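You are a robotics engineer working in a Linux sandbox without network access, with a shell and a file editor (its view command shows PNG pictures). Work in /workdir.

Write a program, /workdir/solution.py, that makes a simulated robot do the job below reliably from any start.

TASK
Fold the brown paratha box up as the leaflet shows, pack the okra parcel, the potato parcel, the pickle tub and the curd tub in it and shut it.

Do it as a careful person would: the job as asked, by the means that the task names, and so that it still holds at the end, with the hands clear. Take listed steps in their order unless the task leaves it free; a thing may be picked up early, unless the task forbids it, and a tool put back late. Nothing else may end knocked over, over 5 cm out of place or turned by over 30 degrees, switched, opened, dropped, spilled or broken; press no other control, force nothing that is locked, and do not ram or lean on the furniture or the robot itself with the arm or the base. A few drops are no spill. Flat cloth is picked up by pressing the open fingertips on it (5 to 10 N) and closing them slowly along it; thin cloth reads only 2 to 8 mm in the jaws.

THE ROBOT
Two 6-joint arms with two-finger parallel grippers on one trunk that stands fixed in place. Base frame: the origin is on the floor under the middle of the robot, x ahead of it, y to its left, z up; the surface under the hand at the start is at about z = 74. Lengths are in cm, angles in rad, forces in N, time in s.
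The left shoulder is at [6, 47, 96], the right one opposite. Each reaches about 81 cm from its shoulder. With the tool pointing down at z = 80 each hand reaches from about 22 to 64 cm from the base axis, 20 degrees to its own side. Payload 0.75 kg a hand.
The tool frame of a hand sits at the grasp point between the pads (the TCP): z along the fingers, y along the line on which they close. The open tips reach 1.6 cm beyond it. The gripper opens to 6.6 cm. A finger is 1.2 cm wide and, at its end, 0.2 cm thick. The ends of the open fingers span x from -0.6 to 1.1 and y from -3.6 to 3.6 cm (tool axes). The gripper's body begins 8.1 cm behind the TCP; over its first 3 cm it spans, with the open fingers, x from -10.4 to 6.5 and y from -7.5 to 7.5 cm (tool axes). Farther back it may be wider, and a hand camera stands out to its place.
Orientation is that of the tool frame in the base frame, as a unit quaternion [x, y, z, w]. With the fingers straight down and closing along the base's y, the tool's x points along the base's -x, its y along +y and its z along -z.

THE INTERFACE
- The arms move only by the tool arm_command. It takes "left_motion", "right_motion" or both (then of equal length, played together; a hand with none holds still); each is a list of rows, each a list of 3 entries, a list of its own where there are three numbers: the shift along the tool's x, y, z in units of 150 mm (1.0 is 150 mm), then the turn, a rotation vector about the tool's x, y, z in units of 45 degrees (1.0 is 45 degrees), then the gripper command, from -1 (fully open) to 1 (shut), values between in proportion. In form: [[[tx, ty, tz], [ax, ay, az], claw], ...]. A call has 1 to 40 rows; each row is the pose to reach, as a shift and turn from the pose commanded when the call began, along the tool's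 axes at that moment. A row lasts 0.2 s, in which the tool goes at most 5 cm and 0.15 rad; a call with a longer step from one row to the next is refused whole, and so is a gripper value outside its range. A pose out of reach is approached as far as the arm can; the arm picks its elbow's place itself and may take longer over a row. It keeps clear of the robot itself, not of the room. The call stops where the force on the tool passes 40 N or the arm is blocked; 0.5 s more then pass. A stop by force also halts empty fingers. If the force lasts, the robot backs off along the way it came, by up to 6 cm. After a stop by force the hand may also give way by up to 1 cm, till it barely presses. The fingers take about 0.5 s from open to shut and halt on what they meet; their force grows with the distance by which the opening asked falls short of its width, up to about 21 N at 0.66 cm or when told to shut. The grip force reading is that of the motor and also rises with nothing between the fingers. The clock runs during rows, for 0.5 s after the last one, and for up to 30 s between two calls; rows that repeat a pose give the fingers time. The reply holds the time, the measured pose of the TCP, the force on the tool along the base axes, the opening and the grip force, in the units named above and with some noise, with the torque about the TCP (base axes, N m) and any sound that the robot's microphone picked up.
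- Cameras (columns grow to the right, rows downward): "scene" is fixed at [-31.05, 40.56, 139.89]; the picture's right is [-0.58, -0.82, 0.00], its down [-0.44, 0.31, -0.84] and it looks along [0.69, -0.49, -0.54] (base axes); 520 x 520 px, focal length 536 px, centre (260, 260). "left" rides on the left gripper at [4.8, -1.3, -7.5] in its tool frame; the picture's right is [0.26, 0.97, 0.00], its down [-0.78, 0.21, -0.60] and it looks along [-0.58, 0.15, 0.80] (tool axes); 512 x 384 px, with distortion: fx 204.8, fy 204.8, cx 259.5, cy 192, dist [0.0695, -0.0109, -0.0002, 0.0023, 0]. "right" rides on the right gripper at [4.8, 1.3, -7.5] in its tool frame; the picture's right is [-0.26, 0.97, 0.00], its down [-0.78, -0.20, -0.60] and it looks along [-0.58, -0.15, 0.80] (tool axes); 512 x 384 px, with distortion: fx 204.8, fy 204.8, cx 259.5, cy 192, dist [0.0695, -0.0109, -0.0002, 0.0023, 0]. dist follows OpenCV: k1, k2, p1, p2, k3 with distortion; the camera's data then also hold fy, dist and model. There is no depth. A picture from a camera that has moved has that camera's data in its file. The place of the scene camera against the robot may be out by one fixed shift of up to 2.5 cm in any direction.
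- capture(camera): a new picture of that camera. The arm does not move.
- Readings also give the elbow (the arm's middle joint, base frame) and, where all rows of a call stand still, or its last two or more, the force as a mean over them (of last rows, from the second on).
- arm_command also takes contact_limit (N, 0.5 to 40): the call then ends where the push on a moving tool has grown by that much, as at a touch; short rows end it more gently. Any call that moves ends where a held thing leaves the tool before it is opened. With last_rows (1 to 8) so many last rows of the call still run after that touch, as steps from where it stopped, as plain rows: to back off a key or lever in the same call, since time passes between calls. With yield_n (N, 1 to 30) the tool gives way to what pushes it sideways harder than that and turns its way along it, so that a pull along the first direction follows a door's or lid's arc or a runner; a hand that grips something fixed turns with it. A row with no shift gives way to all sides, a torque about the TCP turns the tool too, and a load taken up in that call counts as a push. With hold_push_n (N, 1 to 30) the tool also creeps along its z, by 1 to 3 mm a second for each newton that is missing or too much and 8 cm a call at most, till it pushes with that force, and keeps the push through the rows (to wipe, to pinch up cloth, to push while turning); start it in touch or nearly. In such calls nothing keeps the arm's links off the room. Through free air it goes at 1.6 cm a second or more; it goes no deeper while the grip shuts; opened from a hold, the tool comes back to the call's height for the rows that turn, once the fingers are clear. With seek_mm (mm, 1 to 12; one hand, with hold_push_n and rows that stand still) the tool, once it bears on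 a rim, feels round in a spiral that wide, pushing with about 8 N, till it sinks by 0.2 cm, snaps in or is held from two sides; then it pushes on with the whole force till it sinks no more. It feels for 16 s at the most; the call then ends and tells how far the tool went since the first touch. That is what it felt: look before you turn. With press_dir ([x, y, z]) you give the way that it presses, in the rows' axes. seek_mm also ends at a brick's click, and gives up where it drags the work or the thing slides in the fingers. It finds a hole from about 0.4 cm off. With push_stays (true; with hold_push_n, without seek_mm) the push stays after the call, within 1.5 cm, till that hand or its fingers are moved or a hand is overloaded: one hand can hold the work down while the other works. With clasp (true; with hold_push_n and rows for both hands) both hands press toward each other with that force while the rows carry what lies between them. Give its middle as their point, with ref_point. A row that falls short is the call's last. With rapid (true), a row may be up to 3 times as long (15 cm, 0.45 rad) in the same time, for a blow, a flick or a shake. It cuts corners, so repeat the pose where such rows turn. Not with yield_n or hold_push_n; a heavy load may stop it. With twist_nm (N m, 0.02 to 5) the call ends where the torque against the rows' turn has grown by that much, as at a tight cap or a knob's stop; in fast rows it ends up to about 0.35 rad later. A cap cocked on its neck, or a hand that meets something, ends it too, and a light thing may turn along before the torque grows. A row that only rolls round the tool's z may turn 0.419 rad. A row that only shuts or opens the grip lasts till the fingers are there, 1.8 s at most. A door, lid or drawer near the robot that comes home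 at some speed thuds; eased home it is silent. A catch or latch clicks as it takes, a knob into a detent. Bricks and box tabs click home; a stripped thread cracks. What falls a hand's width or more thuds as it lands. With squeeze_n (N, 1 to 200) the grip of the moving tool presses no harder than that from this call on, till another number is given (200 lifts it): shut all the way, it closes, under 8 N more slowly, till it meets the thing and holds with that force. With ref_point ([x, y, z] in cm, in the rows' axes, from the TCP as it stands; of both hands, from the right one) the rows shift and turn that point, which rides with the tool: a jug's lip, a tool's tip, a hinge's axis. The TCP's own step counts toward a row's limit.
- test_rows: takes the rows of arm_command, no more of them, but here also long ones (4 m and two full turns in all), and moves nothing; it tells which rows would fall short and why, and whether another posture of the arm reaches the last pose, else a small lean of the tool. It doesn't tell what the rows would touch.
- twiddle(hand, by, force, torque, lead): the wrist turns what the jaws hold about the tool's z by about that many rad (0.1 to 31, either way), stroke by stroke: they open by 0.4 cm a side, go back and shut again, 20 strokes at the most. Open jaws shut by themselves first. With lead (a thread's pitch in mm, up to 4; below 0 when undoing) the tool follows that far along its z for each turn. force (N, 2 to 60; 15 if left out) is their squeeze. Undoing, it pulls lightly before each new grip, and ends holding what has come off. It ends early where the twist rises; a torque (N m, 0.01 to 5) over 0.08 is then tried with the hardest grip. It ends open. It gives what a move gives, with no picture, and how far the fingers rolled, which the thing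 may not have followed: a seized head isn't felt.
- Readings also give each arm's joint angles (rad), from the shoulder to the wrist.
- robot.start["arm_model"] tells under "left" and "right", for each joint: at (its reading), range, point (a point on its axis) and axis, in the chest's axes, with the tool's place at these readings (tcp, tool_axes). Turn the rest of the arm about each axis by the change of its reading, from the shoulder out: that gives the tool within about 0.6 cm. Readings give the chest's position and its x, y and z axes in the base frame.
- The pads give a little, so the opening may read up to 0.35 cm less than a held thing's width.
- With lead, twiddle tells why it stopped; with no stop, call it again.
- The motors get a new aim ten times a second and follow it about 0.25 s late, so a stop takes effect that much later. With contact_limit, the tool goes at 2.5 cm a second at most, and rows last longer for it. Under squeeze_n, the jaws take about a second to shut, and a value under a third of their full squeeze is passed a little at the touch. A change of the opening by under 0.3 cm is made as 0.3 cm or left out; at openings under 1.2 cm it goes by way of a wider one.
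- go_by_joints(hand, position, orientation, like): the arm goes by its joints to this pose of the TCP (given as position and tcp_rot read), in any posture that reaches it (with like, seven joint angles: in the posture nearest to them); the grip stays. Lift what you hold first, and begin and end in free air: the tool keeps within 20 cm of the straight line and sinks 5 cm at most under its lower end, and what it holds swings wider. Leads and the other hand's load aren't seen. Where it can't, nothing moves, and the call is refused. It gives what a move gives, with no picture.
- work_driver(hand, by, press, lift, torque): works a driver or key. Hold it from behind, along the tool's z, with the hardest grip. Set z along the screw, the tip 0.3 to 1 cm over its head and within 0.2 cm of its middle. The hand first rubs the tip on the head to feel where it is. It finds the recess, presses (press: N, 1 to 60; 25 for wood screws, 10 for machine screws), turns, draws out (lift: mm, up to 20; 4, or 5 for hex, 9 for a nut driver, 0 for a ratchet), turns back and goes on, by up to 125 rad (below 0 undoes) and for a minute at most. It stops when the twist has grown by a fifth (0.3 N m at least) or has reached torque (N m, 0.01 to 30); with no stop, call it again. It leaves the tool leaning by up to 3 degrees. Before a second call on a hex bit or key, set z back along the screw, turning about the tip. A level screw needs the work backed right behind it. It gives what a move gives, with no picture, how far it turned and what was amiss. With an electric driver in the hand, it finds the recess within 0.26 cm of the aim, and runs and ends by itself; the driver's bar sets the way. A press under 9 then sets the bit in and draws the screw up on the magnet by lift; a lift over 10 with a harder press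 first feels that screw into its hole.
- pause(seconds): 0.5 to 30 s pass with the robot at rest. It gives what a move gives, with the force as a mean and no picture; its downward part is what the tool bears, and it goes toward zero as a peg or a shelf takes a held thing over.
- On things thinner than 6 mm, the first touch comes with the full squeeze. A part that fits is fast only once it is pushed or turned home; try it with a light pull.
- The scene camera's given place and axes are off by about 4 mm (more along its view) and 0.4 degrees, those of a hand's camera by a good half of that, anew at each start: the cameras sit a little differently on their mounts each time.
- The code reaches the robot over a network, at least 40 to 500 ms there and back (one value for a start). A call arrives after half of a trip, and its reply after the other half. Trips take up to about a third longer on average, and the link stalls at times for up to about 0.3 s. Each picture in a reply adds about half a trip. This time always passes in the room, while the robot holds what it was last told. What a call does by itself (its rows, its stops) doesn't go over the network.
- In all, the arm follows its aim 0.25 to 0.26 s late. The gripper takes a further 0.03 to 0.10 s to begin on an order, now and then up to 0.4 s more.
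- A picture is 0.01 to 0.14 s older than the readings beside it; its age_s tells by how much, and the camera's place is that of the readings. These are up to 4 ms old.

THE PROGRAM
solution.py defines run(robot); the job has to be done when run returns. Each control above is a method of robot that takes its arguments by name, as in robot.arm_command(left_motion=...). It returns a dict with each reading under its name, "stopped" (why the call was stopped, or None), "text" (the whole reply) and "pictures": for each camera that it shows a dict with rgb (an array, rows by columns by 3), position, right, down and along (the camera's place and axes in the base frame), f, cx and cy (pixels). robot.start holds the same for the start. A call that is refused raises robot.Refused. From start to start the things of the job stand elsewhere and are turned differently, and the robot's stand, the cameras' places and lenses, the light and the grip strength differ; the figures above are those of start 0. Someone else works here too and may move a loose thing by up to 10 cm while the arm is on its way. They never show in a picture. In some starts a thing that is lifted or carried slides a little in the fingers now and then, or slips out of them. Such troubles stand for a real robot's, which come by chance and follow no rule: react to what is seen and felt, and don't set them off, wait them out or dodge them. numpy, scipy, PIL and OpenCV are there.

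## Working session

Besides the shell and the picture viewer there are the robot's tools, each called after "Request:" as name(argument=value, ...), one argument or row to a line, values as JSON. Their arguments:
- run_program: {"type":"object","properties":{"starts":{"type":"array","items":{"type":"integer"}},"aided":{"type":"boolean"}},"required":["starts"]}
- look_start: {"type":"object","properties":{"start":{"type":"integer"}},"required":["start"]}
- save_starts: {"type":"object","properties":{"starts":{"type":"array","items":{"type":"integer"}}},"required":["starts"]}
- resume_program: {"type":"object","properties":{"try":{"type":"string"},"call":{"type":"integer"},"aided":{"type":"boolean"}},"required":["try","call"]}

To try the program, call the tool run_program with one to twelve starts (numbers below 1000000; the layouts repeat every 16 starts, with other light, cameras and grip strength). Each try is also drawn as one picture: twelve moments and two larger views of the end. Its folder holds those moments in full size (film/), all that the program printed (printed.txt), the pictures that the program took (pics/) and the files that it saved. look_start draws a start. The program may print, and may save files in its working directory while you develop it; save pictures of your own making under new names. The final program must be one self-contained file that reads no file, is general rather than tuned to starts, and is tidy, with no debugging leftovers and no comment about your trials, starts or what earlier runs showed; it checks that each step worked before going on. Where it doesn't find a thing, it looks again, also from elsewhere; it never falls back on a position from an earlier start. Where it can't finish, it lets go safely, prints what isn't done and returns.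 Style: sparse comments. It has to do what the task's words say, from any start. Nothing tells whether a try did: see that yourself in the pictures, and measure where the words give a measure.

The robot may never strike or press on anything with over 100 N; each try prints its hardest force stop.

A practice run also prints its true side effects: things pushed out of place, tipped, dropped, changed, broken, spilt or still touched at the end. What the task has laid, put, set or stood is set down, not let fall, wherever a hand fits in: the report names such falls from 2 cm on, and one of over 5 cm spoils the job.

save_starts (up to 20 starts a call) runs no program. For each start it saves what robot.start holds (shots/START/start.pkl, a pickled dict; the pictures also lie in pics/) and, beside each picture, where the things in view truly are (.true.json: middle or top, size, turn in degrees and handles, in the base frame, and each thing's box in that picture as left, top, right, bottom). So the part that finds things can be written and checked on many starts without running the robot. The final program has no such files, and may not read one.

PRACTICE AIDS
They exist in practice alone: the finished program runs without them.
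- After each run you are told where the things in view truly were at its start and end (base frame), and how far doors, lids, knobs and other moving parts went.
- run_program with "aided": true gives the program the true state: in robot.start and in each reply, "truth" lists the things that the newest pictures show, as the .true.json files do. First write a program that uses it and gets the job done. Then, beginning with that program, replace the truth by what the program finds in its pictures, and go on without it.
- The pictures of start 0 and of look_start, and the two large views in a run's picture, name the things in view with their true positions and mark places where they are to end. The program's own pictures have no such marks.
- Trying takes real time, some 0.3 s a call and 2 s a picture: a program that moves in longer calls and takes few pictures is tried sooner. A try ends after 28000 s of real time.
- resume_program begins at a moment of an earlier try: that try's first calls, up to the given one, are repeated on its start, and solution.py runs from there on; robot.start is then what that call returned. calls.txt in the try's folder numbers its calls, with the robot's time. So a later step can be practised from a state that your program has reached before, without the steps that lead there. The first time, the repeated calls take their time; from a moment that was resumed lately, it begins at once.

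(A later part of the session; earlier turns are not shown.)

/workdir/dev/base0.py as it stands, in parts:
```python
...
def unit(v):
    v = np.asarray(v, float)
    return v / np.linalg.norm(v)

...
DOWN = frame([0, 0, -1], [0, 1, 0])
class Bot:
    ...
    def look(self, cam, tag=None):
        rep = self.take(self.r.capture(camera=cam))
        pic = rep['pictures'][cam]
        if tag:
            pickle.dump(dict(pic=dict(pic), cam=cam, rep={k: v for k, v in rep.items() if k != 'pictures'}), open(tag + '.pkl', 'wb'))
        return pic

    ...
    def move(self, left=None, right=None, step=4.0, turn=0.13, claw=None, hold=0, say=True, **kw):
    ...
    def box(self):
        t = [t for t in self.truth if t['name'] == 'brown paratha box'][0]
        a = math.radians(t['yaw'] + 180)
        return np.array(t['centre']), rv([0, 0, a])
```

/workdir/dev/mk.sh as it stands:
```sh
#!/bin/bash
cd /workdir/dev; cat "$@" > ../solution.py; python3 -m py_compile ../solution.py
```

View /workdir/v/m.png

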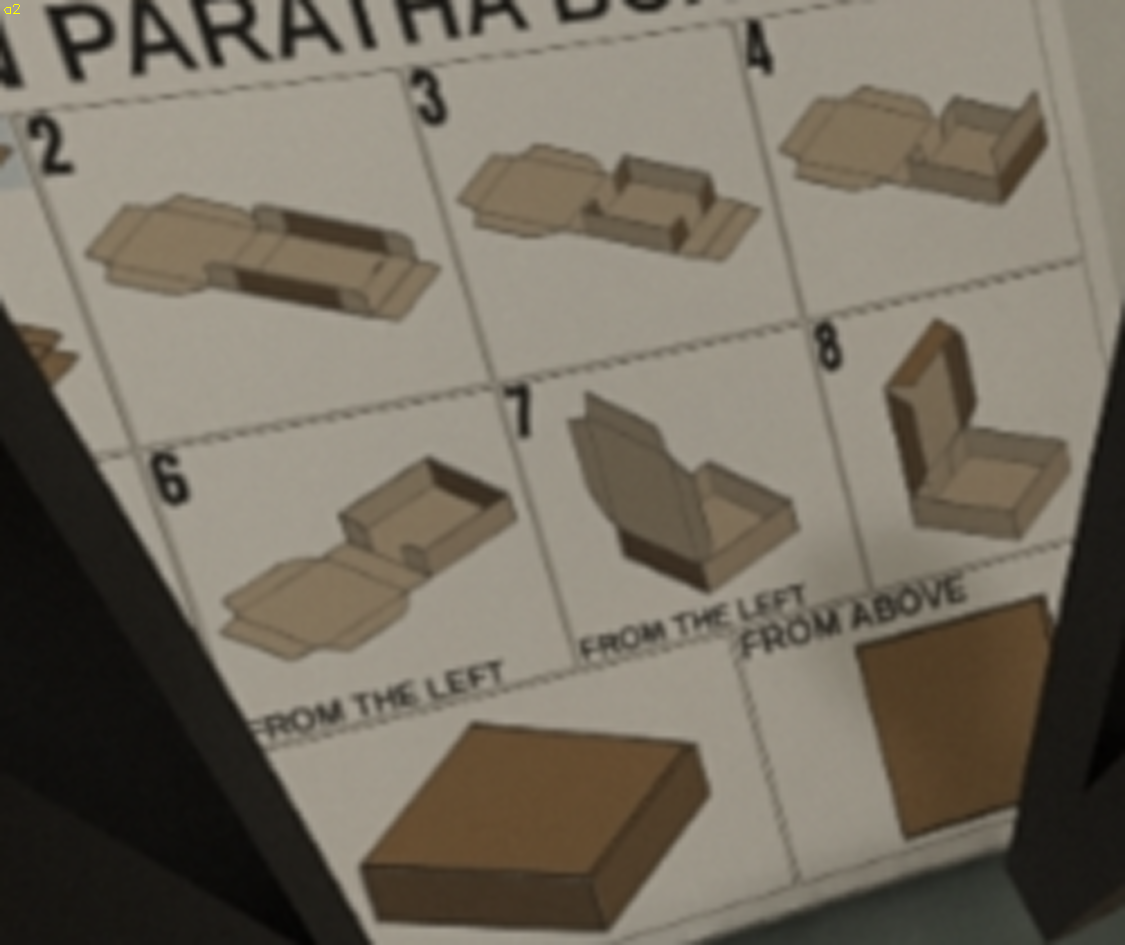

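View /workdir/v/m2.png

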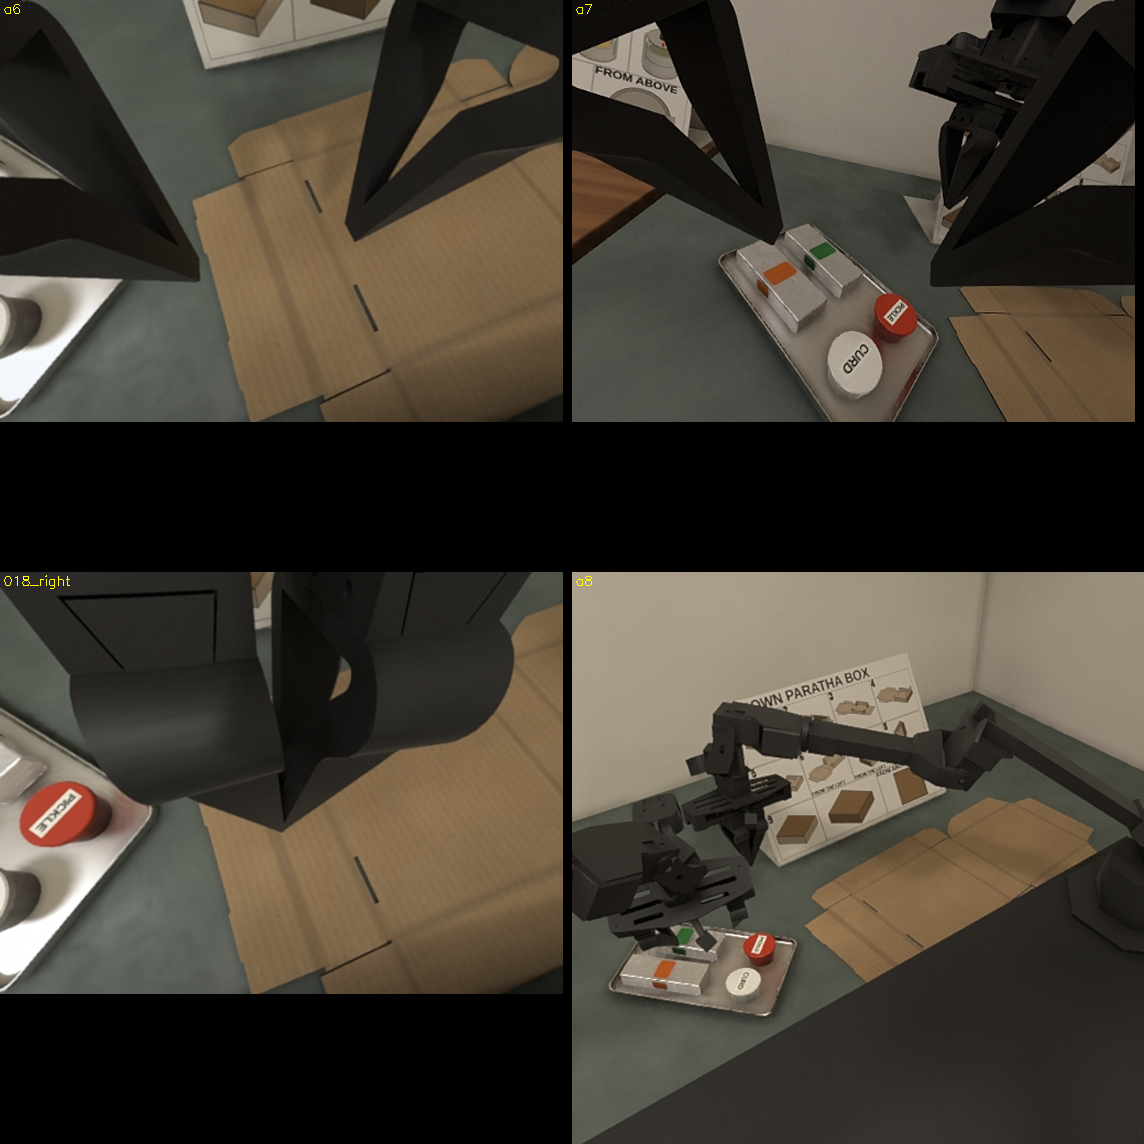

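```bash
cd /workdir/dev; cat > geo.py <<'EOF'
import numpy as np, cv2, pickle, json, glob, math
from scipy.spatial.transform import Rotation as Rot
from scipy.optimize import least_squares
np.set_printoptions(precision=2, suppress=True, linewidth=160)
def rv(v): return Rot.from_rotvec(v).as_matrix()
def logr(R): return Rot.from_matrix(R).as_rotvec()
def camRp(pic):
    R=np.array([pic['right'],pic['down'],pic['along']],float).T
    u,_,vt=np.linalg.svd(R)
    return u@vt, np.array(pic['position'],float)
def proj(pic,P,R=None,p=None):
    if R is None: R,p=camRp(pic)
    Q=(np.asarray(P,float)-p)@R
    x=Q[...,0]/Q[...,2]; y=Q[...,1]/Q[...,2]
    if 'dist' in pic:
        k1,k2,p1,p2,k3=pic['dist']; r2=x*x+y*y; r2=np.minimum(r2,4); g=1+k1*r2+k2*r2**2+k3*r2**3
        x,y=x*g+2*p1*x*y+p2*(r2+2*x*x), y*g+p1*(r2+2*y*y)+2*p2*x*y
    uv=np.stack([pic['f']*x+pic['cx'],pic.get('fy',pic['f'])*y+pic['cy']],-1)
    uv[Q[...,2]<0.1]=-1e4
    return uv
def truth(i):
    T={}
    for f in glob.glob(f'/workdir/shots/{i}/pics/*.true.json'):
        for t in json.load(open(f))['things']: T[t['name']]=t
    return T
def boxpose(T):
    b=T['brown paratha box']; return np.array(b['centre']), rv([0,0,math.radians(b['yaw']+180)])
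def rect(pic,c,B,R=None,p=None,s=16,xr=(-18,18),yr=(-44,24)):
    # image: columns = -Y.. (front on the left), rows = X far on top
    Y,X=np.meshgrid(np.arange(yr[1],yr[0],-1/s),np.arange(xr[1],xr[0],-1/s))
    P=c+np.stack([X,Y,0*X+0.1],-1)@B.T
    uv=proj(pic,P,R,p).astype(np.float32)
    return cv2.remap(pic['rgb'],uv[...,0],uv[...,1],cv2.INTER_CUBIC)[:,:,::-1].copy()
def grid(im,s=16,xr=(-18,18),yr=(-44,24)):
    for y in range(-40,24,5):
        u=int(round((yr[1]-y)*s)); im[::6,u]=(255,255,0); cv2.putText(im,str(y),(u+2,12),0,0.4,(255,255,0),1)
    for x in range(-15,16,5):
        v=int(round((xr[1]-x)*s)); im[v,::6]=(255,255,0); cv2.putText(im,str(x),(2,v-2),0,0.4,(255,255,0),1)
    return im
EOF
python3 -c "
from geo import *
ims=[]
for i in (13,):
    s=pickle.load(open(f'../shots/{i}/start.pkl','rb')); c,B=boxpose(truth(i))
    ims.append(grid(rect(s['pictures']['scene'],c,B)))
c,B=boxpose(truth(1))
for a in ('a5',):
    ims.append(grid(rect(pickle.load(open(f'../runs/003_start1/{a}.pkl','rb'))['pic'],c,B)))
cv2.imwrite('../v/m.png',np.vstack(ims))
"
```

```text
(no output)
```

View /workdir/v/m.png

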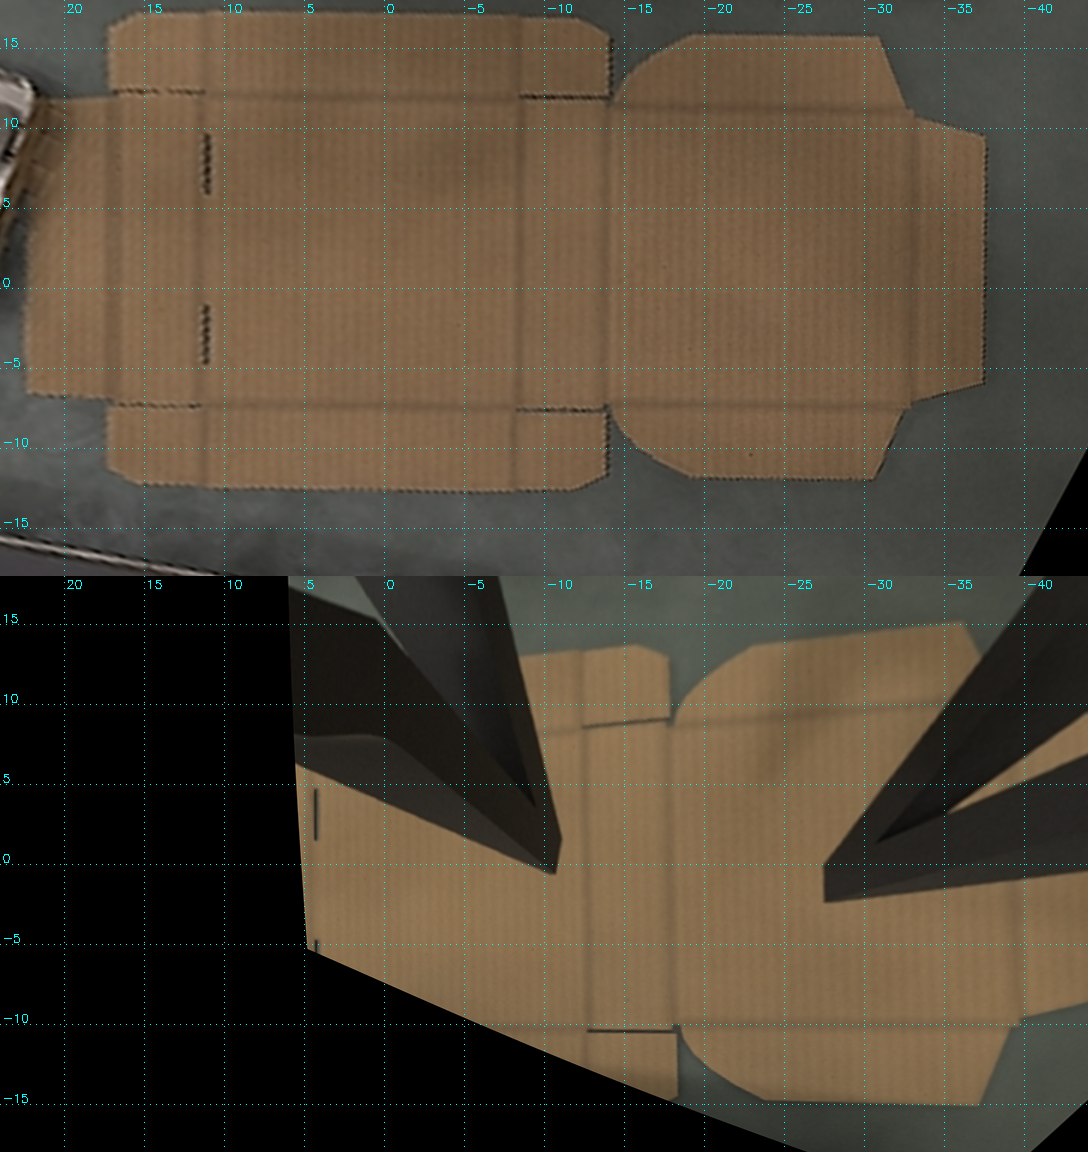

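```bash
cd /workdir/dev; cat > bundle.py <<'EOF'
from geo import *
from scipy.ndimage import map_coordinates, gaussian_filter, gaussian_filter1d
P0=dict(sx=14.8,ey=15.6,ecx=13.7,ecy=13.8,ex=9.75,eh=9.7,iy=20.6,ix=9.1,ty=20.85,t0=3.6,t1=7.1,ly=-15.3,lx=9.3,fx=13.7,fy0=-20.6,fy1=-32.2,fy2=-34.1,lf=-34.4,gx0=9.0,gx1=7.7,gy=-38.9,sy=9.6,s0=3.55,s1=7.15,wy=15.38,bey=-15.6,a1x=10.6,a1y=-16.0,a2x=12.1,a2y=-17.7,slit=9.65,bslit=9.65)
def edges(p):
    g=type('G',(),p)
    E=[]
    for s in (1,-1):
        def add(k,*pts):
            pts=[(s*x,y) for x,y in pts]
            for a,b in zip(pts,pts[1:]): E.append((k,a,b) if s>0 else (k,b,a))
        # counter-clockwise: card on the left
        add('cut',(0,g.gy),(g.gx1,g.gy),(g.gx0,g.lf))
        add('cut',(g.lx,g.fy2),(g.fx,g.fy1),(g.fx,g.fy0))
        add('cut',(g.a2x,g.a2y),(g.a1x,g.a1y))
        add('cut',(11.5,g.bey),(g.ecx,g.bey),(g.sx,-g.ecy),(g.sx,0),(g.sx,g.ecy),(g.ecx,g.ey),(g.ex,g.ey))
        add('cut',(g.ix,15.9),(g.ix,g.iy),(g.t1+.2,g.iy))
        add('cut',(g.t1-.2,g.ty),(g.t0+.2,g.ty))
        add('cut',(g.t0-.2,g.iy),(0,g.iy))
        add('crease',(9.6,-9),(9.6,0),(9.6,9))
        add('crease',(0,-9.95),(9,-9.95))
        add('crease',(0,9.95),(3,9.95))
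        add('crease',(0,g.wy),(9,g.wy))
        add('crease',(0,g.ly),(9,g.ly))
        add('crease',(0,g.lf),(8.5,g.lf))
        add('crease',(g.lx,-17),(g.lx,-33))
        add('crease',(10.3,g.eh),(14.5,g.eh))
        add('crease',(10.3,-g.eh),(14.5,-g.eh))
        add('slit',(g.s0+.3,g.sy),(g.s1-.3,g.sy))
        add('slit',(g.slit,10.3),(g.slit,15))
        add('slit',(g.bslit,-10.3),(g.bslit,-15))
    return E
N=[max(2,int(np.hypot(a[0]-b[0],a[1]-b[1])/0.5)) for k,a,b in edges(P0)]
def samples(p):
    P=[];T=[];K=[]
    for (k,a,b),n in zip(edges(p),N):
        a=np.array(a);b=np.array(b)
        t=(np.arange(n)+.5)/n*0.9+0.05
        P.append(a+t[:,None]*(b-a)); T+=[(b-a)/np.linalg.norm(b-a)]*n; K+=[k]*n
    P=np.vstack(P);T=np.array(T)
    return np.c_[P,0*P[:,0]+0.1],np.c_[T,0*T[:,0]],np.array(K)
def measure(pic,R,p,par,w):
    P,T,K=samples(par)
    uv=proj(pic,P,R,p); out=np.cross(T,[0,0,1])
    t=proj(pic,P+0.05*T,R,p)-uv; t/=np.linalg.norm(t,axis=1)[:,None]+1e-9
    n=np.c_[t[:,1],-t[:,0]]; n*=np.sign(np.sum(n*(proj(pic,P+0.05*out,R,p)-uv),1))[:,None]
    im=pic['rgb'].astype(float); h,wd=im.shape[:2]
    s=np.arange(-w-4,w+4.01,.25)
    prof=0
    for o in (-1,0,1):
        q=uv[:,None]+s[None,:,None]*n[:,None]+o*t[:,None]
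        prof=prof+np.stack([map_coordinates(im[...,c],[q[...,1],q[...,0]],order=1,mode='nearest') for c in range(3)],-1)/3
    red=prof[...,0]-prof[...,2]; lum=prof.mean(-1)
    card=(red>0.3*prof[...,0])&(prof[...,0]>60)
    sc=-gaussian_filter1d(prof[...,0],3,axis=1,order=1)*4
    sc2=gaussian_filter1d(lum,6,axis=1,order=2)*16*10
    S=np.where((K=='cut')[:,None],sc*(np.roll(card,12,1)&~np.roll(card,-12,1)&(np.roll(lum,-12,1)>42)),sc2*(np.roll(card,15,1)&np.roll(card,-15,1)))
    S[:,:16]=0;S[:,-16:]=0
    j=S.argmax(1); ok=(S.max(1)>5)&(uv[:,0]>5)&(uv[:,0]<wd-5)&(uv[:,1]>5)&(uv[:,1]<h-5)
    return uv+s[j][:,None]*n,n,ok
def fit(pic,R,p,par,ws=(25,25,18,12,8,5,3,2)):
    P,T,K=samples(par)
    for w in ws:
        q,n,ok=measure(pic,R,p,par,w)
        if w>10: ok&=K=='cut'
        def res(x): return np.r_[np.sum((proj(pic,P[ok],rv(x[:3])@R,p+x[3:])-q[ok])*n[ok],1),x[:3]*3*w,x[3:]*.05*w]
        r=least_squares(res,np.zeros(6),loss='cauchy',f_scale=max(.5,w/4))
        R=rv(r.x[:3])@R;p=p+r.x[3:]
    return R,p,np.median(np.abs(r.fun)),ok.sum()
if __name__=='__main__':
    c,B=boxpose(truth(1)); V=[]
    for a in ['a0','a3','a4','a5','a6','a7','a8']:
        d=pickle.load(open(f'../runs/003_start1/{a}.pkl','rb')); pic=d['pic']
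        R0,p0=camRp(pic); R,p,m,n=fit(pic,B.T@R0,B.T@(p0-c),P0)
        Rw,pw=B@R,B@p+c; E=Rw@R0.T
        tcp=p0+R0@np.array([0,-.5,8.98])
        print(a,'rot',np.degrees(logr(E)),'cam',pw-p0,'tcp',pw+E@(tcp-p0)-tcp,'%.2f'%m,n)
        V.append([pic,R,p])
    for i in (2,3,4,6,8,13,15):
        pic=pickle.load(open(f'../shots/{i}/start.pkl','rb'))['pictures']['scene']; c,B=boxpose(truth(i))
        R0,p0=camRp(pic); R,p,m,n=fit(pic,B.T@R0,B.T@(p0-c),P0)
        print(i,'rot',np.degrees(logr(B@R@R0.T)),'cam',B@p+c-p0,'%.2f'%m,n)
        if m<.6: V.append([pic,R,p])
    par=dict(P0); keys=list(par)
    for it in range(3):
        M=[measure(pic,R,p,par,2.5) for pic,R,p in V]
        def res(x):
            P,T,K=samples({k:par[k]+x[i] for i,k in enumerate(keys)}); o=[x[:len(keys)]*2]
            for j,((pic,R,p),(q,n,ok)) in enumerate(zip(V,M)):
                y=x[len(keys)+6*j:][:6]
                o.append(np.sum((proj(pic,P[ok],rv(y[:3])@R,p+y[3:])-q[ok])*n[ok],1))
            return np.concatenate(o)
        r=least_squares(res,np.zeros(len(keys)+6*len(V)),loss='cauchy',f_scale=.5,max_nfev=15)
        par={k:par[k]+r.x[i] for i,k in enumerate(keys)}
        for j,v in enumerate(V):
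            y=r.x[len(keys)+6*j:][:6]; v[1]=rv(y[:3])@v[1]; v[2]=v[2]+y[3:]
        print(np.median(np.abs(r.fun)),{k:round(float(v),2) for k,v in par.items()})
    ims=[]
    for j in (4,3):
        pic,R,p=V[j]; yr=(-42,-8) if j==3 else (-10,24)
        im=rect(pic,np.zeros(3),np.eye(3),R,p,s=22,xr=(-16,16),yr=yr)
        for q in samples(par)[0]: cv2.circle(im,(int((yr[1]-q[1])*22+.5),int((16-q[0])*22+.5)),0,(255,0,0),1)
        ims.append(im)
    cv2.imwrite('../v/m.png',np.hstack(ims))
EOF
time python3 bundle.py
```

```text
a0 rot [5.6  3.39 1.32] cam [ 0.06 -0.63  0.15] tcp [-0.37  0.23 -0.21] 0.26 402
a3 rot [ 4.52  3.27 -1.04] cam [ 0.26 -0.41  0.08] tcp [-0.2   0.11 -0.27] 0.27 287
a4 rot [ 6.38  2.96 -1.05] cam [ 0.46 -0.37  0.28] tcp [-0.    0.56  0.09] 0.47 382
a5 rot [ 7.4  -0.13 -1.13] cam [ 0.34 -0.41 -0.18] tcp [ 0.35  0.64 -0.26] 0.46 335
a6 rot [ 4.85  3.79 -0.85] cam [ 0.54 -0.68  0.23] tcp [-0.04  0.   -0.02] 0.53 255
a7 rot [-0.78  3.19  6.45] cam [-0.03  0.03  0.42] tcp [-0.07  0.79  0.04] 0.23 170
a8 rot [ 0.1  -0.41  0.16] cam [ 0.44 -1.7  -0.88] tcp [ 0.49 -1.67 -0.85] 0.24 495
2 rot [-0.65 -0.05 -0.54] cam [ 0.54  0.71 -1.13] 0.25 620
3 rot [-0.27  0.13  0.18] cam [ 1.04  1.2  -1.22] 0.25 672
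4 rot [-0.17 -0.22  0.24] cam [ 1.33 -0.43 -0.78] 0.24 684
6 rot [-0.16 -0.18 -0.17] cam [ 1.03 -0.09 -0.65] 0.25 630
8 rot [ 0.12  0.05 -0.44] cam [-1.2  -0.63 -1.31] 0.25 666
13 rot [-0.18  0.43  0.74] cam [-0.51 -1.75  0.14] 0.24 679
15 rot [0.26 0.14 0.33] cam [-0.37 -0.41 -1.09] 0.25 577
0.14594470039635588 {'sx': 14.79, 'ey': 15.71, 'ecx': 13.66, 'ecy': 13.41, 'ex': 9.75, 'eh': 9.69, 'iy': 20.69, 'ix': 9.24, 'ty': 20.89, 't0': 3.6, 't1': 7.1, 'ly': -15.24, 'lx': 9.24, 'fx': 13.77, 'fy0': -20.6, 'fy1': -32.22, 'fy2': -34.04, 'lf': -34.46, 'gx0': 8.86, 'gx1': 7.66, 'gy': -38.94, 'sy': 9.51, 's0': 3.55, 's1': 7.15, 'wy': 15.56, 'bey': -15.45, 'a1x': 10.56, 'a1y': -16.04, 'a2x': 12.16, 'a2y': -17.65, 'slit': 9.77, 'bslit': 9.73}
0.20959121032353395 {'sx': 14.79, 'ey': 15.71, 'ecx': 13.67, 'ecy': 13.3, 'ex': 9.75, 'eh': 9.69, 'iy': 20.7, 'ix': 9.24, 'ty': 20.89, 't0': 3.6, 't1': 7.1, 'ly': -15.24, 'lx': 9.24, 'fx': 13.76, 'fy0': -20.6, 'fy1': -32.22, 'fy2': -34.04, 'lf': -34.46, 'gx0': 8.86, 'gx1': 7.65, 'gy': -38.95, 'sy': 9.51, 's0': 3.55, 's1': 7.15, 'wy': 15.57, 'bey': -15.44, 'a1x': 10.56, 'a1y': -16.04, 'a2x': 12.16, 'a2y': -17.65, 'slit': 9.77, 'bslit': 9.73}
0.23071530587320202 {'sx': 14.79, 'ey': 15.71, 'ecx': 13.67, 'ecy': 13.27, 'ex': 9.75, 'eh': 9.69, 'iy': 20.69, 'ix': 9.24, 'ty': 20.89, 't0': 3.6, 't1': 7.1, 'ly': -15.23, 'lx': 9.24, 'fx': 13.76, 'fy0': -20.6, 'fy1': -32.22, 'fy2': -34.04, 'lf': -34.45, 'gx0': 8.86, 'gx1': 7.66, 'gy': -38.94, 'sy': 9.51, 's0': 3.55, 's1': 7.15, 'wy': 15.57, 'bey': -15.44, 'a1x': 10.56, 'a1y': -16.04, 'a2x': 12.16, 'a2y': -17.66, 'slit': 9.77, 'bslit': 9.73}
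real	0m10.591s
user	0m14.246s
sys	0m0.324s
```

View /workdir/v/m.png

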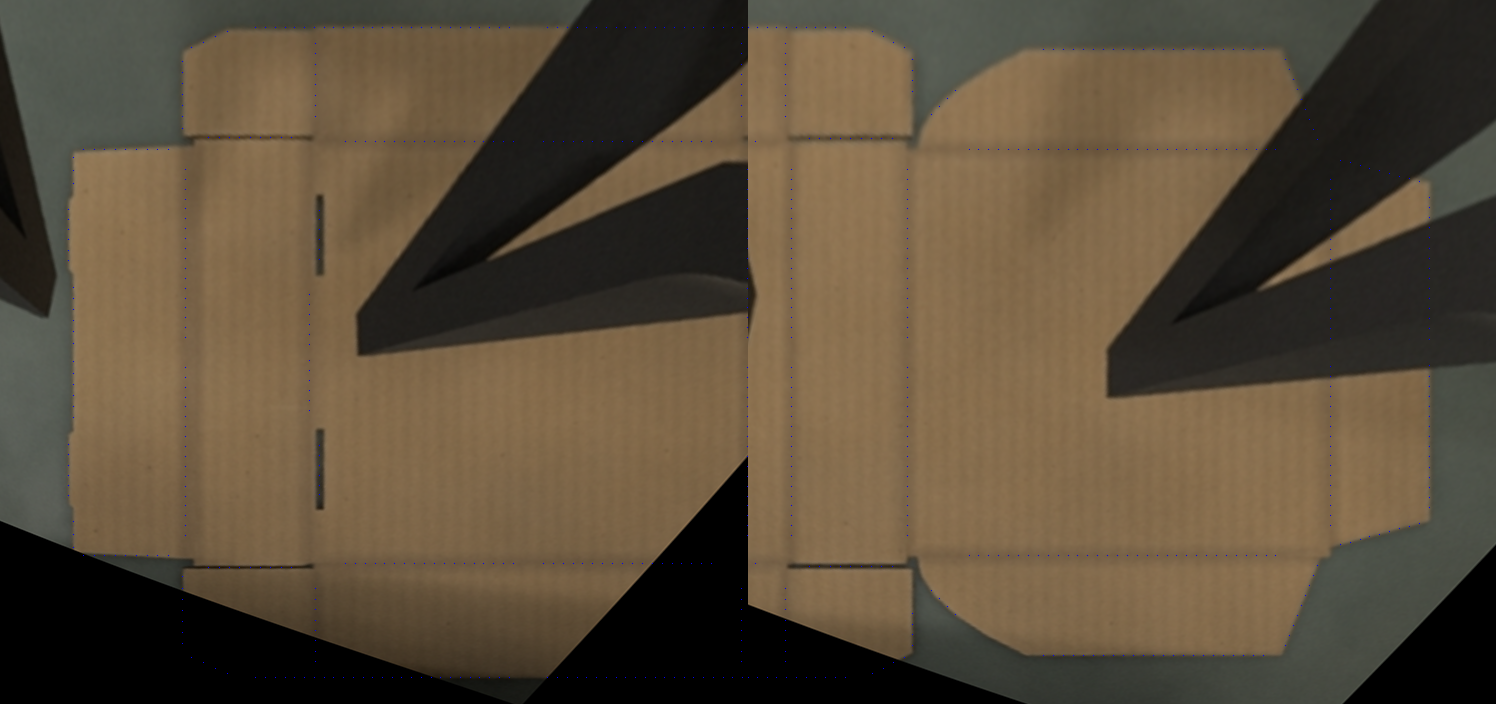

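```bash
cd /workdir/dev; cat > e2.py <<'EOF'
def run(robot):
    b = Bot(robot)
    c, B = b.box()
    rng = np.random.default_rng(1)
    b.move(left=[((25, 30, 105), DOWN)], say=False)
    k = 0
    for yaw in (0, 45, 90, 130, 90, 45, 0, -45, -90, -130, -170, -130, -90, -45, 0):
        for j in range(3):
            Y = rv([0, 0, math.radians(yaw + rng.uniform(-10, 10))])
            tilt = rng.uniform(-0.45, 0.45, 3); tilt[2] = 0
            R = rv(tilt) @ Y @ DOWN
            look = c + B @ [rng.uniform(-4, 4), rng.uniform(-18, 10), 0]
            d = R @ unit([-0.3, -0.1, 1])
            z = rng.uniform(86, 93)
            p = look + d * (z - 74) / d[2]
            p[0] = np.clip(p[0], 28, 42)
            b.move(right=[(p, R)], hold=2)
            b.look('right', 'c%02d' % k); k += 1
    b.move(right=[((36, -30, 90), DOWN)])
    for j, g in enumerate((-1, -0.5, 0, 0.5, 1)):
        b.move(right=[((36, -30, 90), DOWN)], claw=g, hold=4)
        b.look('right', 'g%d' % j)
EOF
python3 - <<'EOF'
import re
s=open('/workdir/dev/base0.py').read()
s=s.replace("rep={k: v for k, v in rep.items() if k != 'pictures'})","rep={k: v for k, v in self.last.items() if k != 'pictures'}, truth=self.truth, model=self.r.start['arm_model'])")
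open('/workdir/dev/base0.py','w').write(s)
EOF
./mk.sh base0.py e2.py
```

```text
(no output)
```

Request:
run_program(
  starts=[1],
  aided=true,
)

```text
start 1: the program ran to its end; ended at 127 s after 102 calls; force stops 0; side effects: none; picture: runs/004_start1/film.png
truly, at the start (base frame, cm): brown paratha box middle [32.5, -30.1, 74.1], turned -174.0 degrees; okra parcel middle [46.1, 9.1, 75.6], turned 133.0 degrees; brown paratha box inside top [32.5, -30.2, 74.2], turned -174.0 degrees; potato parcel middle [41.4, 14.1, 75.6], turned 135.0 degrees; pickle tub middle [37.4, 0.5, 75.8], turned 134.0 degrees; curd tub middle [32.4, 5.7, 75.8], turned 134.0 degrees; brown paratha box left side middle [44.7, -28.9, 74.1], turned to 0.0 degrees (shut 90.0, open 0.0); brown paratha box front wall middle [31.2, -17.6, 74.1], turned to -0.0 degrees (shut 90.0, open 0.0); brown paratha box left front ear middle [43.3, -16.3, 74.1], turned to -0.0 degrees (shut 90.0, open 0.0); brown paratha box wall top middle [30.9, -14.8, 74.1], turned to -0.0 degrees (shut 90.0, open 0.0); brown paratha box inner wall middle [30.6, -12.0, 74.1], turned to -0.0 degrees (shut 90.0, open 0.0); brown paratha box back wall middle [33.8, -42.6, 74.1], turned to -0.0 degrees (shut 90.0, open 0.0); brown paratha box right side middle [20.4, -31.4, 74.1], turned to 0.0 degrees (shut 90.0, open 0.0); brown paratha box left back ear middle [45.9, -41.3, 74.1], turned to 0.0 degrees (shut 90.0, open 0.0); order tray middle [40.3, 8.3, 74.6], turned 134.0 degrees; leaflet middle [65.2, -33.4, 87.3], turned -88.0 degrees
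truly, at the end (base frame, cm): brown paratha box middle [32.5, -30.1, 74.1], turned -174.0 degrees; okra parcel middle [46.1, 9.1, 75.6], turned 133.0 degrees; brown paratha box inside top [32.5, -30.2, 74.2], turned -174.0 degrees; potato parcel middle [41.4, 14.1, 75.6], turned 135.0 degrees; pickle tub middle [37.4, 0.5, 75.8], turned 134.0 degrees; curd tub middle [32.4, 5.7, 75.8], turned 134.0 degrees; brown paratha box left side middle [44.7, -28.9, 74.1], turned to 0.0 degrees (shut 90.0, open 0.0); brown paratha box left back ear middle [45.9, -41.3, 74.1], turned to 0.0 degrees (shut 90.0, open 0.0); brown paratha box back wall middle [33.8, -42.6, 74.1], turned to -0.0 degrees (shut 90.0, open 0.0); brown paratha box left front ear middle [43.3, -16.3, 74.1], turned to -0.0 degrees (shut 90.0, open 0.0); brown paratha box front wall middle [31.2, -17.6, 74.1], turned to -0.0 degrees (shut 90.0, open 0.0); leaflet middle [65.2, -33.4, 87.3], turned -88.0 degrees; brown paratha box wall top middle [30.9, -14.8, 74.1], turned to -0.0 degrees (shut 90.0, open 0.0); brown paratha box inner wall middle [30.6, -12.0, 74.1], turned to -0.0 degrees (shut 90.0, open 0.0); brown paratha box left lid wing middle [46.4, -54.0, 74.1], turned to 0.0 degrees (shut 90.0, open 0.0); brown paratha box right back ear middle [21.7, -43.8, 74.1], turned to 0.0 degrees (shut 90.0, open 0.0)
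truly, parts that move: brown paratha box left side turns from 90 (shut) to 0 (open) degrees: 0 at the start, 0 to 0 on the way, 0 at the end; brown paratha box front wall turns from 90 (shut) to 0 (open) degrees: -0 at the start, -0 to -0 on the way, -0 at the end; brown paratha box left front ear turns from 90 (shut) to 0 (open) degrees: -0 at the start, -0 to -0 on the way, -0 at the end; brown paratha box wall top turns from 90 (shut) to 0 (open) degrees: -0 at the start, -0 to -0 on the way, -0 at the end; brown paratha box inner wall turns from 90 (shut) to 0 (open) degrees: -0 at the start, -0 to -0 on the way, -0 at the end; brown paratha box back wall turns from 90 (shut) to 0 (open) degrees: -0 at the start, -0 to -0 on the way, -0 at the end; brown paratha box right side turns from 90 (shut) to 0 (open) degrees: 0 at the start, 0 to 0 on the way, 0 at the end; brown paratha box left back ear turns from 90 (shut) to 0 (open) degrees: 0 at the start, 0 to 0 on the way, 0 at the end
.1, -0.7] gap 6.59 
62 t79.5 right cmd [ 37.58 -37.82  86.34] err [ 0.01  0.26 -0.24] rot [0.12 0.51 0.83] F [4.9, -0.8, -1.2] gap 6.59 
64 t81.4 right cmd [ 42.   -47.15  89.67] err [-0.2   0.23  0.03] rot [0.75 0.12 0.05] F [-3.9, 0.5, 0.5] gap 6.59 
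66 t83.4 right cmd [ 31.6  -47.26  87.44] err [ 0.06  0.4  -0.04] rot [0.33 0.43 0.09] F [3.3, -0.5, -1.7] gap 6.59 
68 t86.3 right cmd [ 42.   -24.37  92.02] err [-0.1   0.02  0.14] rot [ 0.01 -0.09 -0.28] F [-5.8, -2.2, -0.7] gap 6.59 
70 t88.2 right cmd [ 28.01 -21.67  87.92] err [ 6.08 -1.2   1.44] rot [ 8.7  18.38 -5.57] F [3.6, 4.6, -1.1] gap 6.59 
72 t90.2 right cmd [ 32.78 -26.85  86.34] err [ 4.82 -1.19 -0.62] rot [ 8.67 18.38 -5.58] F [3.8, 2.4, -2.1] gap 6.59 
74 t92.7 right cmd [ 28.   -44.44  87.62] err [ 3.53 -0.55 -1.51] rot [10.06 17.83 -5.19] F [3.1, 0.5, -1.0] gap 6.59 
76 t95.5 right cmd [ 34.28 -20.82  86.53] err [ 5.51 -1.37  0.18] rot [ 9.46 17.87 -5.36] F [-5.1, -1.9, 0.4] gap 6.59 
78 t97.8 right cmd [ 35.81 -39.55  88.47] err [ 3.94 -1.39 -3.67] rot [ 9.73 18.15 -5.4 ] F [3.5, -0.6, -2.0] gap 6.59 
80 t101.3 right cmd [ 28.   -39.64  86.89] err [ 3.74 -0.56 -0.8 ] rot [ 9.98 18.64 -5.89] F [4.7, 1.7, -1.1] gap 6.59 
82 t104.1 right cmd [ 28.   -12.86  91.61] err [ 8.41 -2.23  2.95] rot [ 9.22 17.45 -5.33] F [-5.2, -5.3, -1.6] gap 6.59 
84 t107.0 right cmd [ 30.35 -44.74  92.85] err [ 4.79 -1.64 -2.47] rot [ 9.59 17.66 -5.3 ] F [-1.3, 0.3, 0.5] gap 6.59 
86 t109.8 right cmd [ 28.   -48.43  88.04] err [ 3.04 -0.53 -2.28] rot [10.15 18.32 -5.26] F [3.1, -1.3, -2.1] gap 6.59 
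88 t112.7 right cmd [ 28.   -20.37  89.31] err [ 6.61 -1.48  2.12] rot [ 9.61 17.72 -5.6 ] F [-3.1, -1.2, 0.7] gap 6.59 
90 t114.8 right cmd [ 28.   -33.35  88.9 ] err [ 4.94 -0.93 -0.08] rot [ 9.44 18.64 -5.41] F [4.0, 1.9, -1.3] gap 6.59 
92 t116.6 right cmd [ 36. -30.  90.] err [ 5.12 -1.97 -2.01] rot [ 8.98 17.85 -5.18] F [-4.0, -1.3, 0.0] gap 6.59 
93 t118.3 right cmd [ 36. -30.  90.] err [ 5.19 -1.9  -1.95] rot [ 9.1  17.74 -5.18] F [-4.5, -2.4, -0.7] gap 6.59 
95 t120.4 right cmd [ 36. -30.  90.] err [ 5.23 -1.84 -1.92] rot [ 9.45 17.87 -5.3 ] F [-3.1, -0.1, 0.4] gap 4.99 
97 t122.6 right cmd [ 36. -30.  90.] err [ 5.25 -1.84 -1.92] rot [ 9.57 17.87 -5.3 ] F [-2.2, -0.5, 1.0] gap 3.3 
99 t124.7 right cmd [ 36. -30.  90.] err [ 5.28 -1.87 -1.89] rot [ 9.45 17.87 -5.3 ] F [-2.2, -0.4, 0.9] gap 1.6 
101 t126.8 right cmd [ 36. -30.  90.] err [ 5.32 -1.86 -1.92] rot [ 9.44 17.74 -5.3 ] F [-0.1, 0.5, 1.1] gap 0.0
```

```bash
cd /workdir/dev; head -32 ../runs/004_start1/printed.txt | awk '{print}' | cut -c1-110 | sed -n 1,32p | grep -n -E "err \[ ?-?[1-9]" | head -3
cat > cal1.py <<'EOF'
from bundle import *
par={'sx': 14.79, 'ey': 15.71, 'ecx': 13.67, 'ecy': 13.6, 'ex': 9.75, 'eh': 9.69, 'iy': 20.69, 'ix': 9.24, 'ty': 20.89, 't0': 3.6, 't1': 7.1, 'ly': -15.23, 'lx': 9.24, 'fx': 13.76, 'fy0': -20.6, 'fy1': -32.22, 'fy2': -34.04, 'lf': -34.45, 'gx0': 8.86, 'gx1': 7.66, 'gy': -38.94, 'sy': 9.51, 's0': 3.55, 's1': 7.15, 'wy': 15.57, 'bey': -15.44, 'a1x': 10.56, 'a1y': -16.04, 'a2x': 12.16, 'a2y': -17.66, 'slit': 9.77, 'bslit': 9.73}
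c,B=boxpose(truth(1)); out=[]
E=rv(np.radians([5,3,-1]))
for f in sorted(glob.glob('../runs/004_start1/c*.pkl')):
    d=pickle.load(open(f,'rb')); pic=d['pic']; R0,p0=camRp(pic)
    tcp=np.array(d['rep']['right_position']); Rt=Rot.from_quat(d['rep']['right_tcp_rot']).as_matrix()
    best=None
    for E0 in (E,np.eye(3),rv(np.radians([5,3,-1])),rv(np.radians([6,-2,0]))):
        R,p,m,n=fit(pic,B.T@E0@R0,B.T@(tcp+E0@(p0-tcp)-c),par)
        if best is None or n/(m+.2)>best[3]/(best[2]+.2): best=R,p,m,n
    R,p,m,n=best
    Rw,pw=B@R,B@p+c; E=Rw@R0.T; dt=pw+E@(tcp-p0)-tcp
    print(f[-7:-4],np.array(d['rep']['right_joint angles'])[[0,1,3,4,5,6]],'rot',np.degrees(logr(E)),'tcp',dt,'%.2f'%m,n)
    out.append(dict(q=np.array(d['rep']['right_joint angles']),E=E,dt=dt,m=m,n=n,tcp=tcp,Rt=Rt,F=d['rep']['right_ft_force'],R=R,p=p,pic=pic,model=d['model']))
pickle.dump(out,open('cal1.pkl','wb'))
EOF
time python3 cal1.py
```

```text
c00 [-0.19 -0.5   2.62  0.62  0.86 -0.57] rot [ 4.94 -2.95 -1.13] tcp [1.45 0.05 0.74] 0.22 241
c01 [ 0.57 -0.52  2.63 -0.3   0.67  0.8 ] rot [ 2.87  2.76 -1.17] tcp [-0.16 -0.35 -0.61] 0.24 304
c02 [ 0.58 -0.44  2.56 -0.29  0.79  0.83] rot [ 3.23  3.15 -1.05] tcp [-0.36 -0.21 -0.65] 0.24 346
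c03 [ 0.33  0.34  1.79  0.13  1.43 -0.43] rot [ 7.58  2.13 -1.26] tcp [0.13 0.62 0.13] 0.24 271
c04 [ 0.14 -0.24  2.45  0.53  0.96 -0.84] rot [ 5.96 -1.13 -1.52] tcp [1.05 0.58 0.65] 0.25 277
c05 [ 0.91  0.14  1.93 -0.24  1.42  0.06] rot [ 3.56  6.39 -0.92] tcp [-0.92 -0.29 -0.64] 0.23 360
c06 [ 0.58  0.37  1.76 -0.01  1.38 -1.01] rot [ 6.04  4.48 -1.11] tcp [-0.43  0.36 -0.16] 0.22 195
c07 [-0.13  0.27  1.93  0.14  1.22 -1.88] rot [ 7.16 -1.12 -1.25] tcp [0.62 0.65 0.09] 0.23 398
c08 [-0.48  0.36  1.69  0.14  1.55 -2.21] rot [ 7.66 -3.97 -0.68] tcp [0.93 0.52 0.12] 0.22 472
c09 [ 0.15 -0.31  2.4   0.37  0.84 -2.42] rot [ 5.02 -0.32 -0.65] tcp [0.55 0.51 0.36] 0.24 276
c10 [-0.12  0.35  1.66 -0.05  1.49 -2.26] rot [ 8.14 -0.24 -0.28] tcp [ 0.17  0.67 -0.29] 0.21 376
c11 [ 0.13  0.32  1.87  0.34  1.3  -2.44] rot [ 7.3  -0.29 -1.44] tcp [0.6  0.68 0.57] 0.23 249
c12 [ 0.43  0.26  1.83 -0.22  1.49 -1.19] rot [ 6.54  4.47 -1.18] tcp [-0.73  0.39 -0.51] 0.25 382
c13 [ 0.   -0.61  2.72 -0.15  0.59 -1.35] rot [ 4.04  0.79 -1.17] tcp [ 0.29  0.03 -0.45] 0.24 394
c14 [ 0.1   0.01  2.07  0.24  1.19 -1.53] rot [ 6.89 -0.02 -0.48] tcp [0.54 0.66 0.32] 0.22 285
c15 [ 0.16 -0.36  2.68  0.01  0.55 -0.57] rot [ 4.02  1.1  -1.77] tcp [ 0.39 -0.03 -0.17] 0.20 272
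c16 [ 0.   -0.12  2.27  0.26  1.17 -0.83] rot [ 7.03 -0.92 -1.05] tcp [0.79 0.79 0.29] 0.25 325
c17 [ 0.2   0.09  2.1   0.15  1.24 -0.64] rot [ 7.08  0.9  -1.42] tcp [0.31 0.82 0.14] 0.25 279
c18 [ 1.    0.04  2.01 -0.33  1.23  1.28] rot [ 2.01  5.93 -0.65] tcp [-0.78 -0.76 -0.76] 0.20 427
c19 [0.31 0.13 2.03 0.35 1.16 0.04] rot [ 6.82  0.48 -1.13] tcp [0.58 0.49 0.43] 0.24 255
c20 [ 0.94 -0.02  2.25 -0.3   0.79  1.29] rot [ 1.55  4.04 -1.56] tcp [-0.24 -0.85 -0.63] 0.21 282
c21 [ 0.63 -0.41  2.5  -0.23  0.79  1.46] rot [ 3.1   3.24 -0.79] tcp [-0.3  -0.32 -0.55] 0.21 363
c22 [ 0.87 -0.14  2.38 -0.15  0.56  1.9 ] rot [ 1.72  2.91 -1.74] tcp [ 0.15 -0.85 -0.48] 0.21 398
c23 [ 0.34 -0.07  2.12  0.18  1.22  0.88] rot [ 6.67  1.34 -0.39] tcp [0.15 0.52 0.15] 0.22 387
c24 [-0.02  0.26  1.92  0.45  1.26  1.44] rot [ 6.95 -2.11 -1.47] tcp [0.95 0.23 0.61] 0.24 372
c25 [ 1.01  0.56  1.38 -0.23  1.57  2.62] rot [ 5.03  7.8  -1.49] tcp [1.42 2.36 2.69] 0.23 314
c26 [-0.09 -0.42  2.6   0.68  0.66  1.1 ] rot [ 4.1  -2.3  -1.59] tcp [ 1.13 -0.4   0.46] 0.22 407
c27 [-0.18  0.25  1.86  0.28  1.22  1.93] rot [ 6.68 -2.35 -0.78] tcp [0.67 0.2  0.31] 0.23 371
c28 [ 0.56 -0.24  2.37 -0.27  0.76  3.05] rot [ 2.99  3.16 -1.18] tcp [-0.41 -0.46 -0.66] 0.23 331
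c29 [0.33 0.23 1.96 0.43 1.08 2.34] rot [ 6.25  0.52 -1.38] tcp [0.58 0.19 0.48] 0.20 296
c30 [0.04 0.16 2.16 0.53 0.93 2.8 ] rot [ 5.55 -1.47 -1.96] tcp [1.03 0.13 0.57] 0.23 257
c31 [-0.09  0.18  1.92  0.18  1.13  2.9 ] rot [ 6.41 -1.02 -0.53] tcp [0.45 0.32 0.1 ] 0.24 408
c32 [-0.17 -0.2   2.5   0.36  0.71  2.66] rot [ 4.5  -1.52 -1.73] tcp [0.8  0.07 0.14] 0.25 314
c33 [0.49 0.55 1.29 0.15 1.69 2.74] rot [7.39 3.41 0.7 ] tcp [-0.21  0.07  0.22] 0.20 284
c34 [ 0.81  0.3   1.76 -0.2   1.29  3.06] rot [ 3.62  5.52 -0.69] tcp [-0.79 -0.44 -0.48] 0.24 295
c35 [ 0.57  0.24  1.97 -0.08  0.93  3.07] rot [ 4.04  3.53 -1.25] tcp [-0.29 -0.28 -0.41] 0.24 251
c36 [-0.17 -0.06  2.42  0.43  0.86  1.27] rot [ 5.14 -2.37 -2.04] tcp [1.02 0.09 0.24] 0.24 281
c37 [0.44 0.69 1.33 0.41 1.67 2.03] rot [ 8.34  1.73 -1.02] tcp [0.3  0.12 0.82] 0.22 367
c38 [-0.13  0.53  1.77  0.54  1.47  1.5 ] rot [ 7.53 -3.32 -3.06] tcp [1.25 0.17 0.76] 0.21 299
c39 [ 0.21 -0.09  2.41  0.09  0.76  0.92] rot [ 4.85  0.84 -1.78] tcp [ 0.33  0.07 -0.17] 0.23 294
c40 [0.74 0.65 1.05 0.16 1.89 1.58] rot [6.76 5.25 1.35] tcp [-0.12 -0.33  0.25] 0.23 477
c41 [-0.16  0.25  1.9   0.27  1.51  0.5 ] rot [ 8.19 -2.4  -1.68] tcp [0.88 0.56 0.34] 0.22 346
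c42 [-0.44  0.14  2.27  0.51  1.16 -0.64] rot [ 5.54 -4.54 -3.01] tcp [1.78 0.09 0.52] 0.23 310
c43 [0.54 0.25 1.79 0.37 1.26 0.49] rot [ 6.7   2.09 -0.53] tcp [0.43 0.3  0.53] 0.24 298
c44 [ 0.5   0.18  1.99 -0.09  1.3   0.46] rot [ 6.1   3.79 -1.28] tcp [-0.45  0.28 -0.35] 0.23 353
real	0m56.595s
user	0m54.283s
sys	0m2.451s
```

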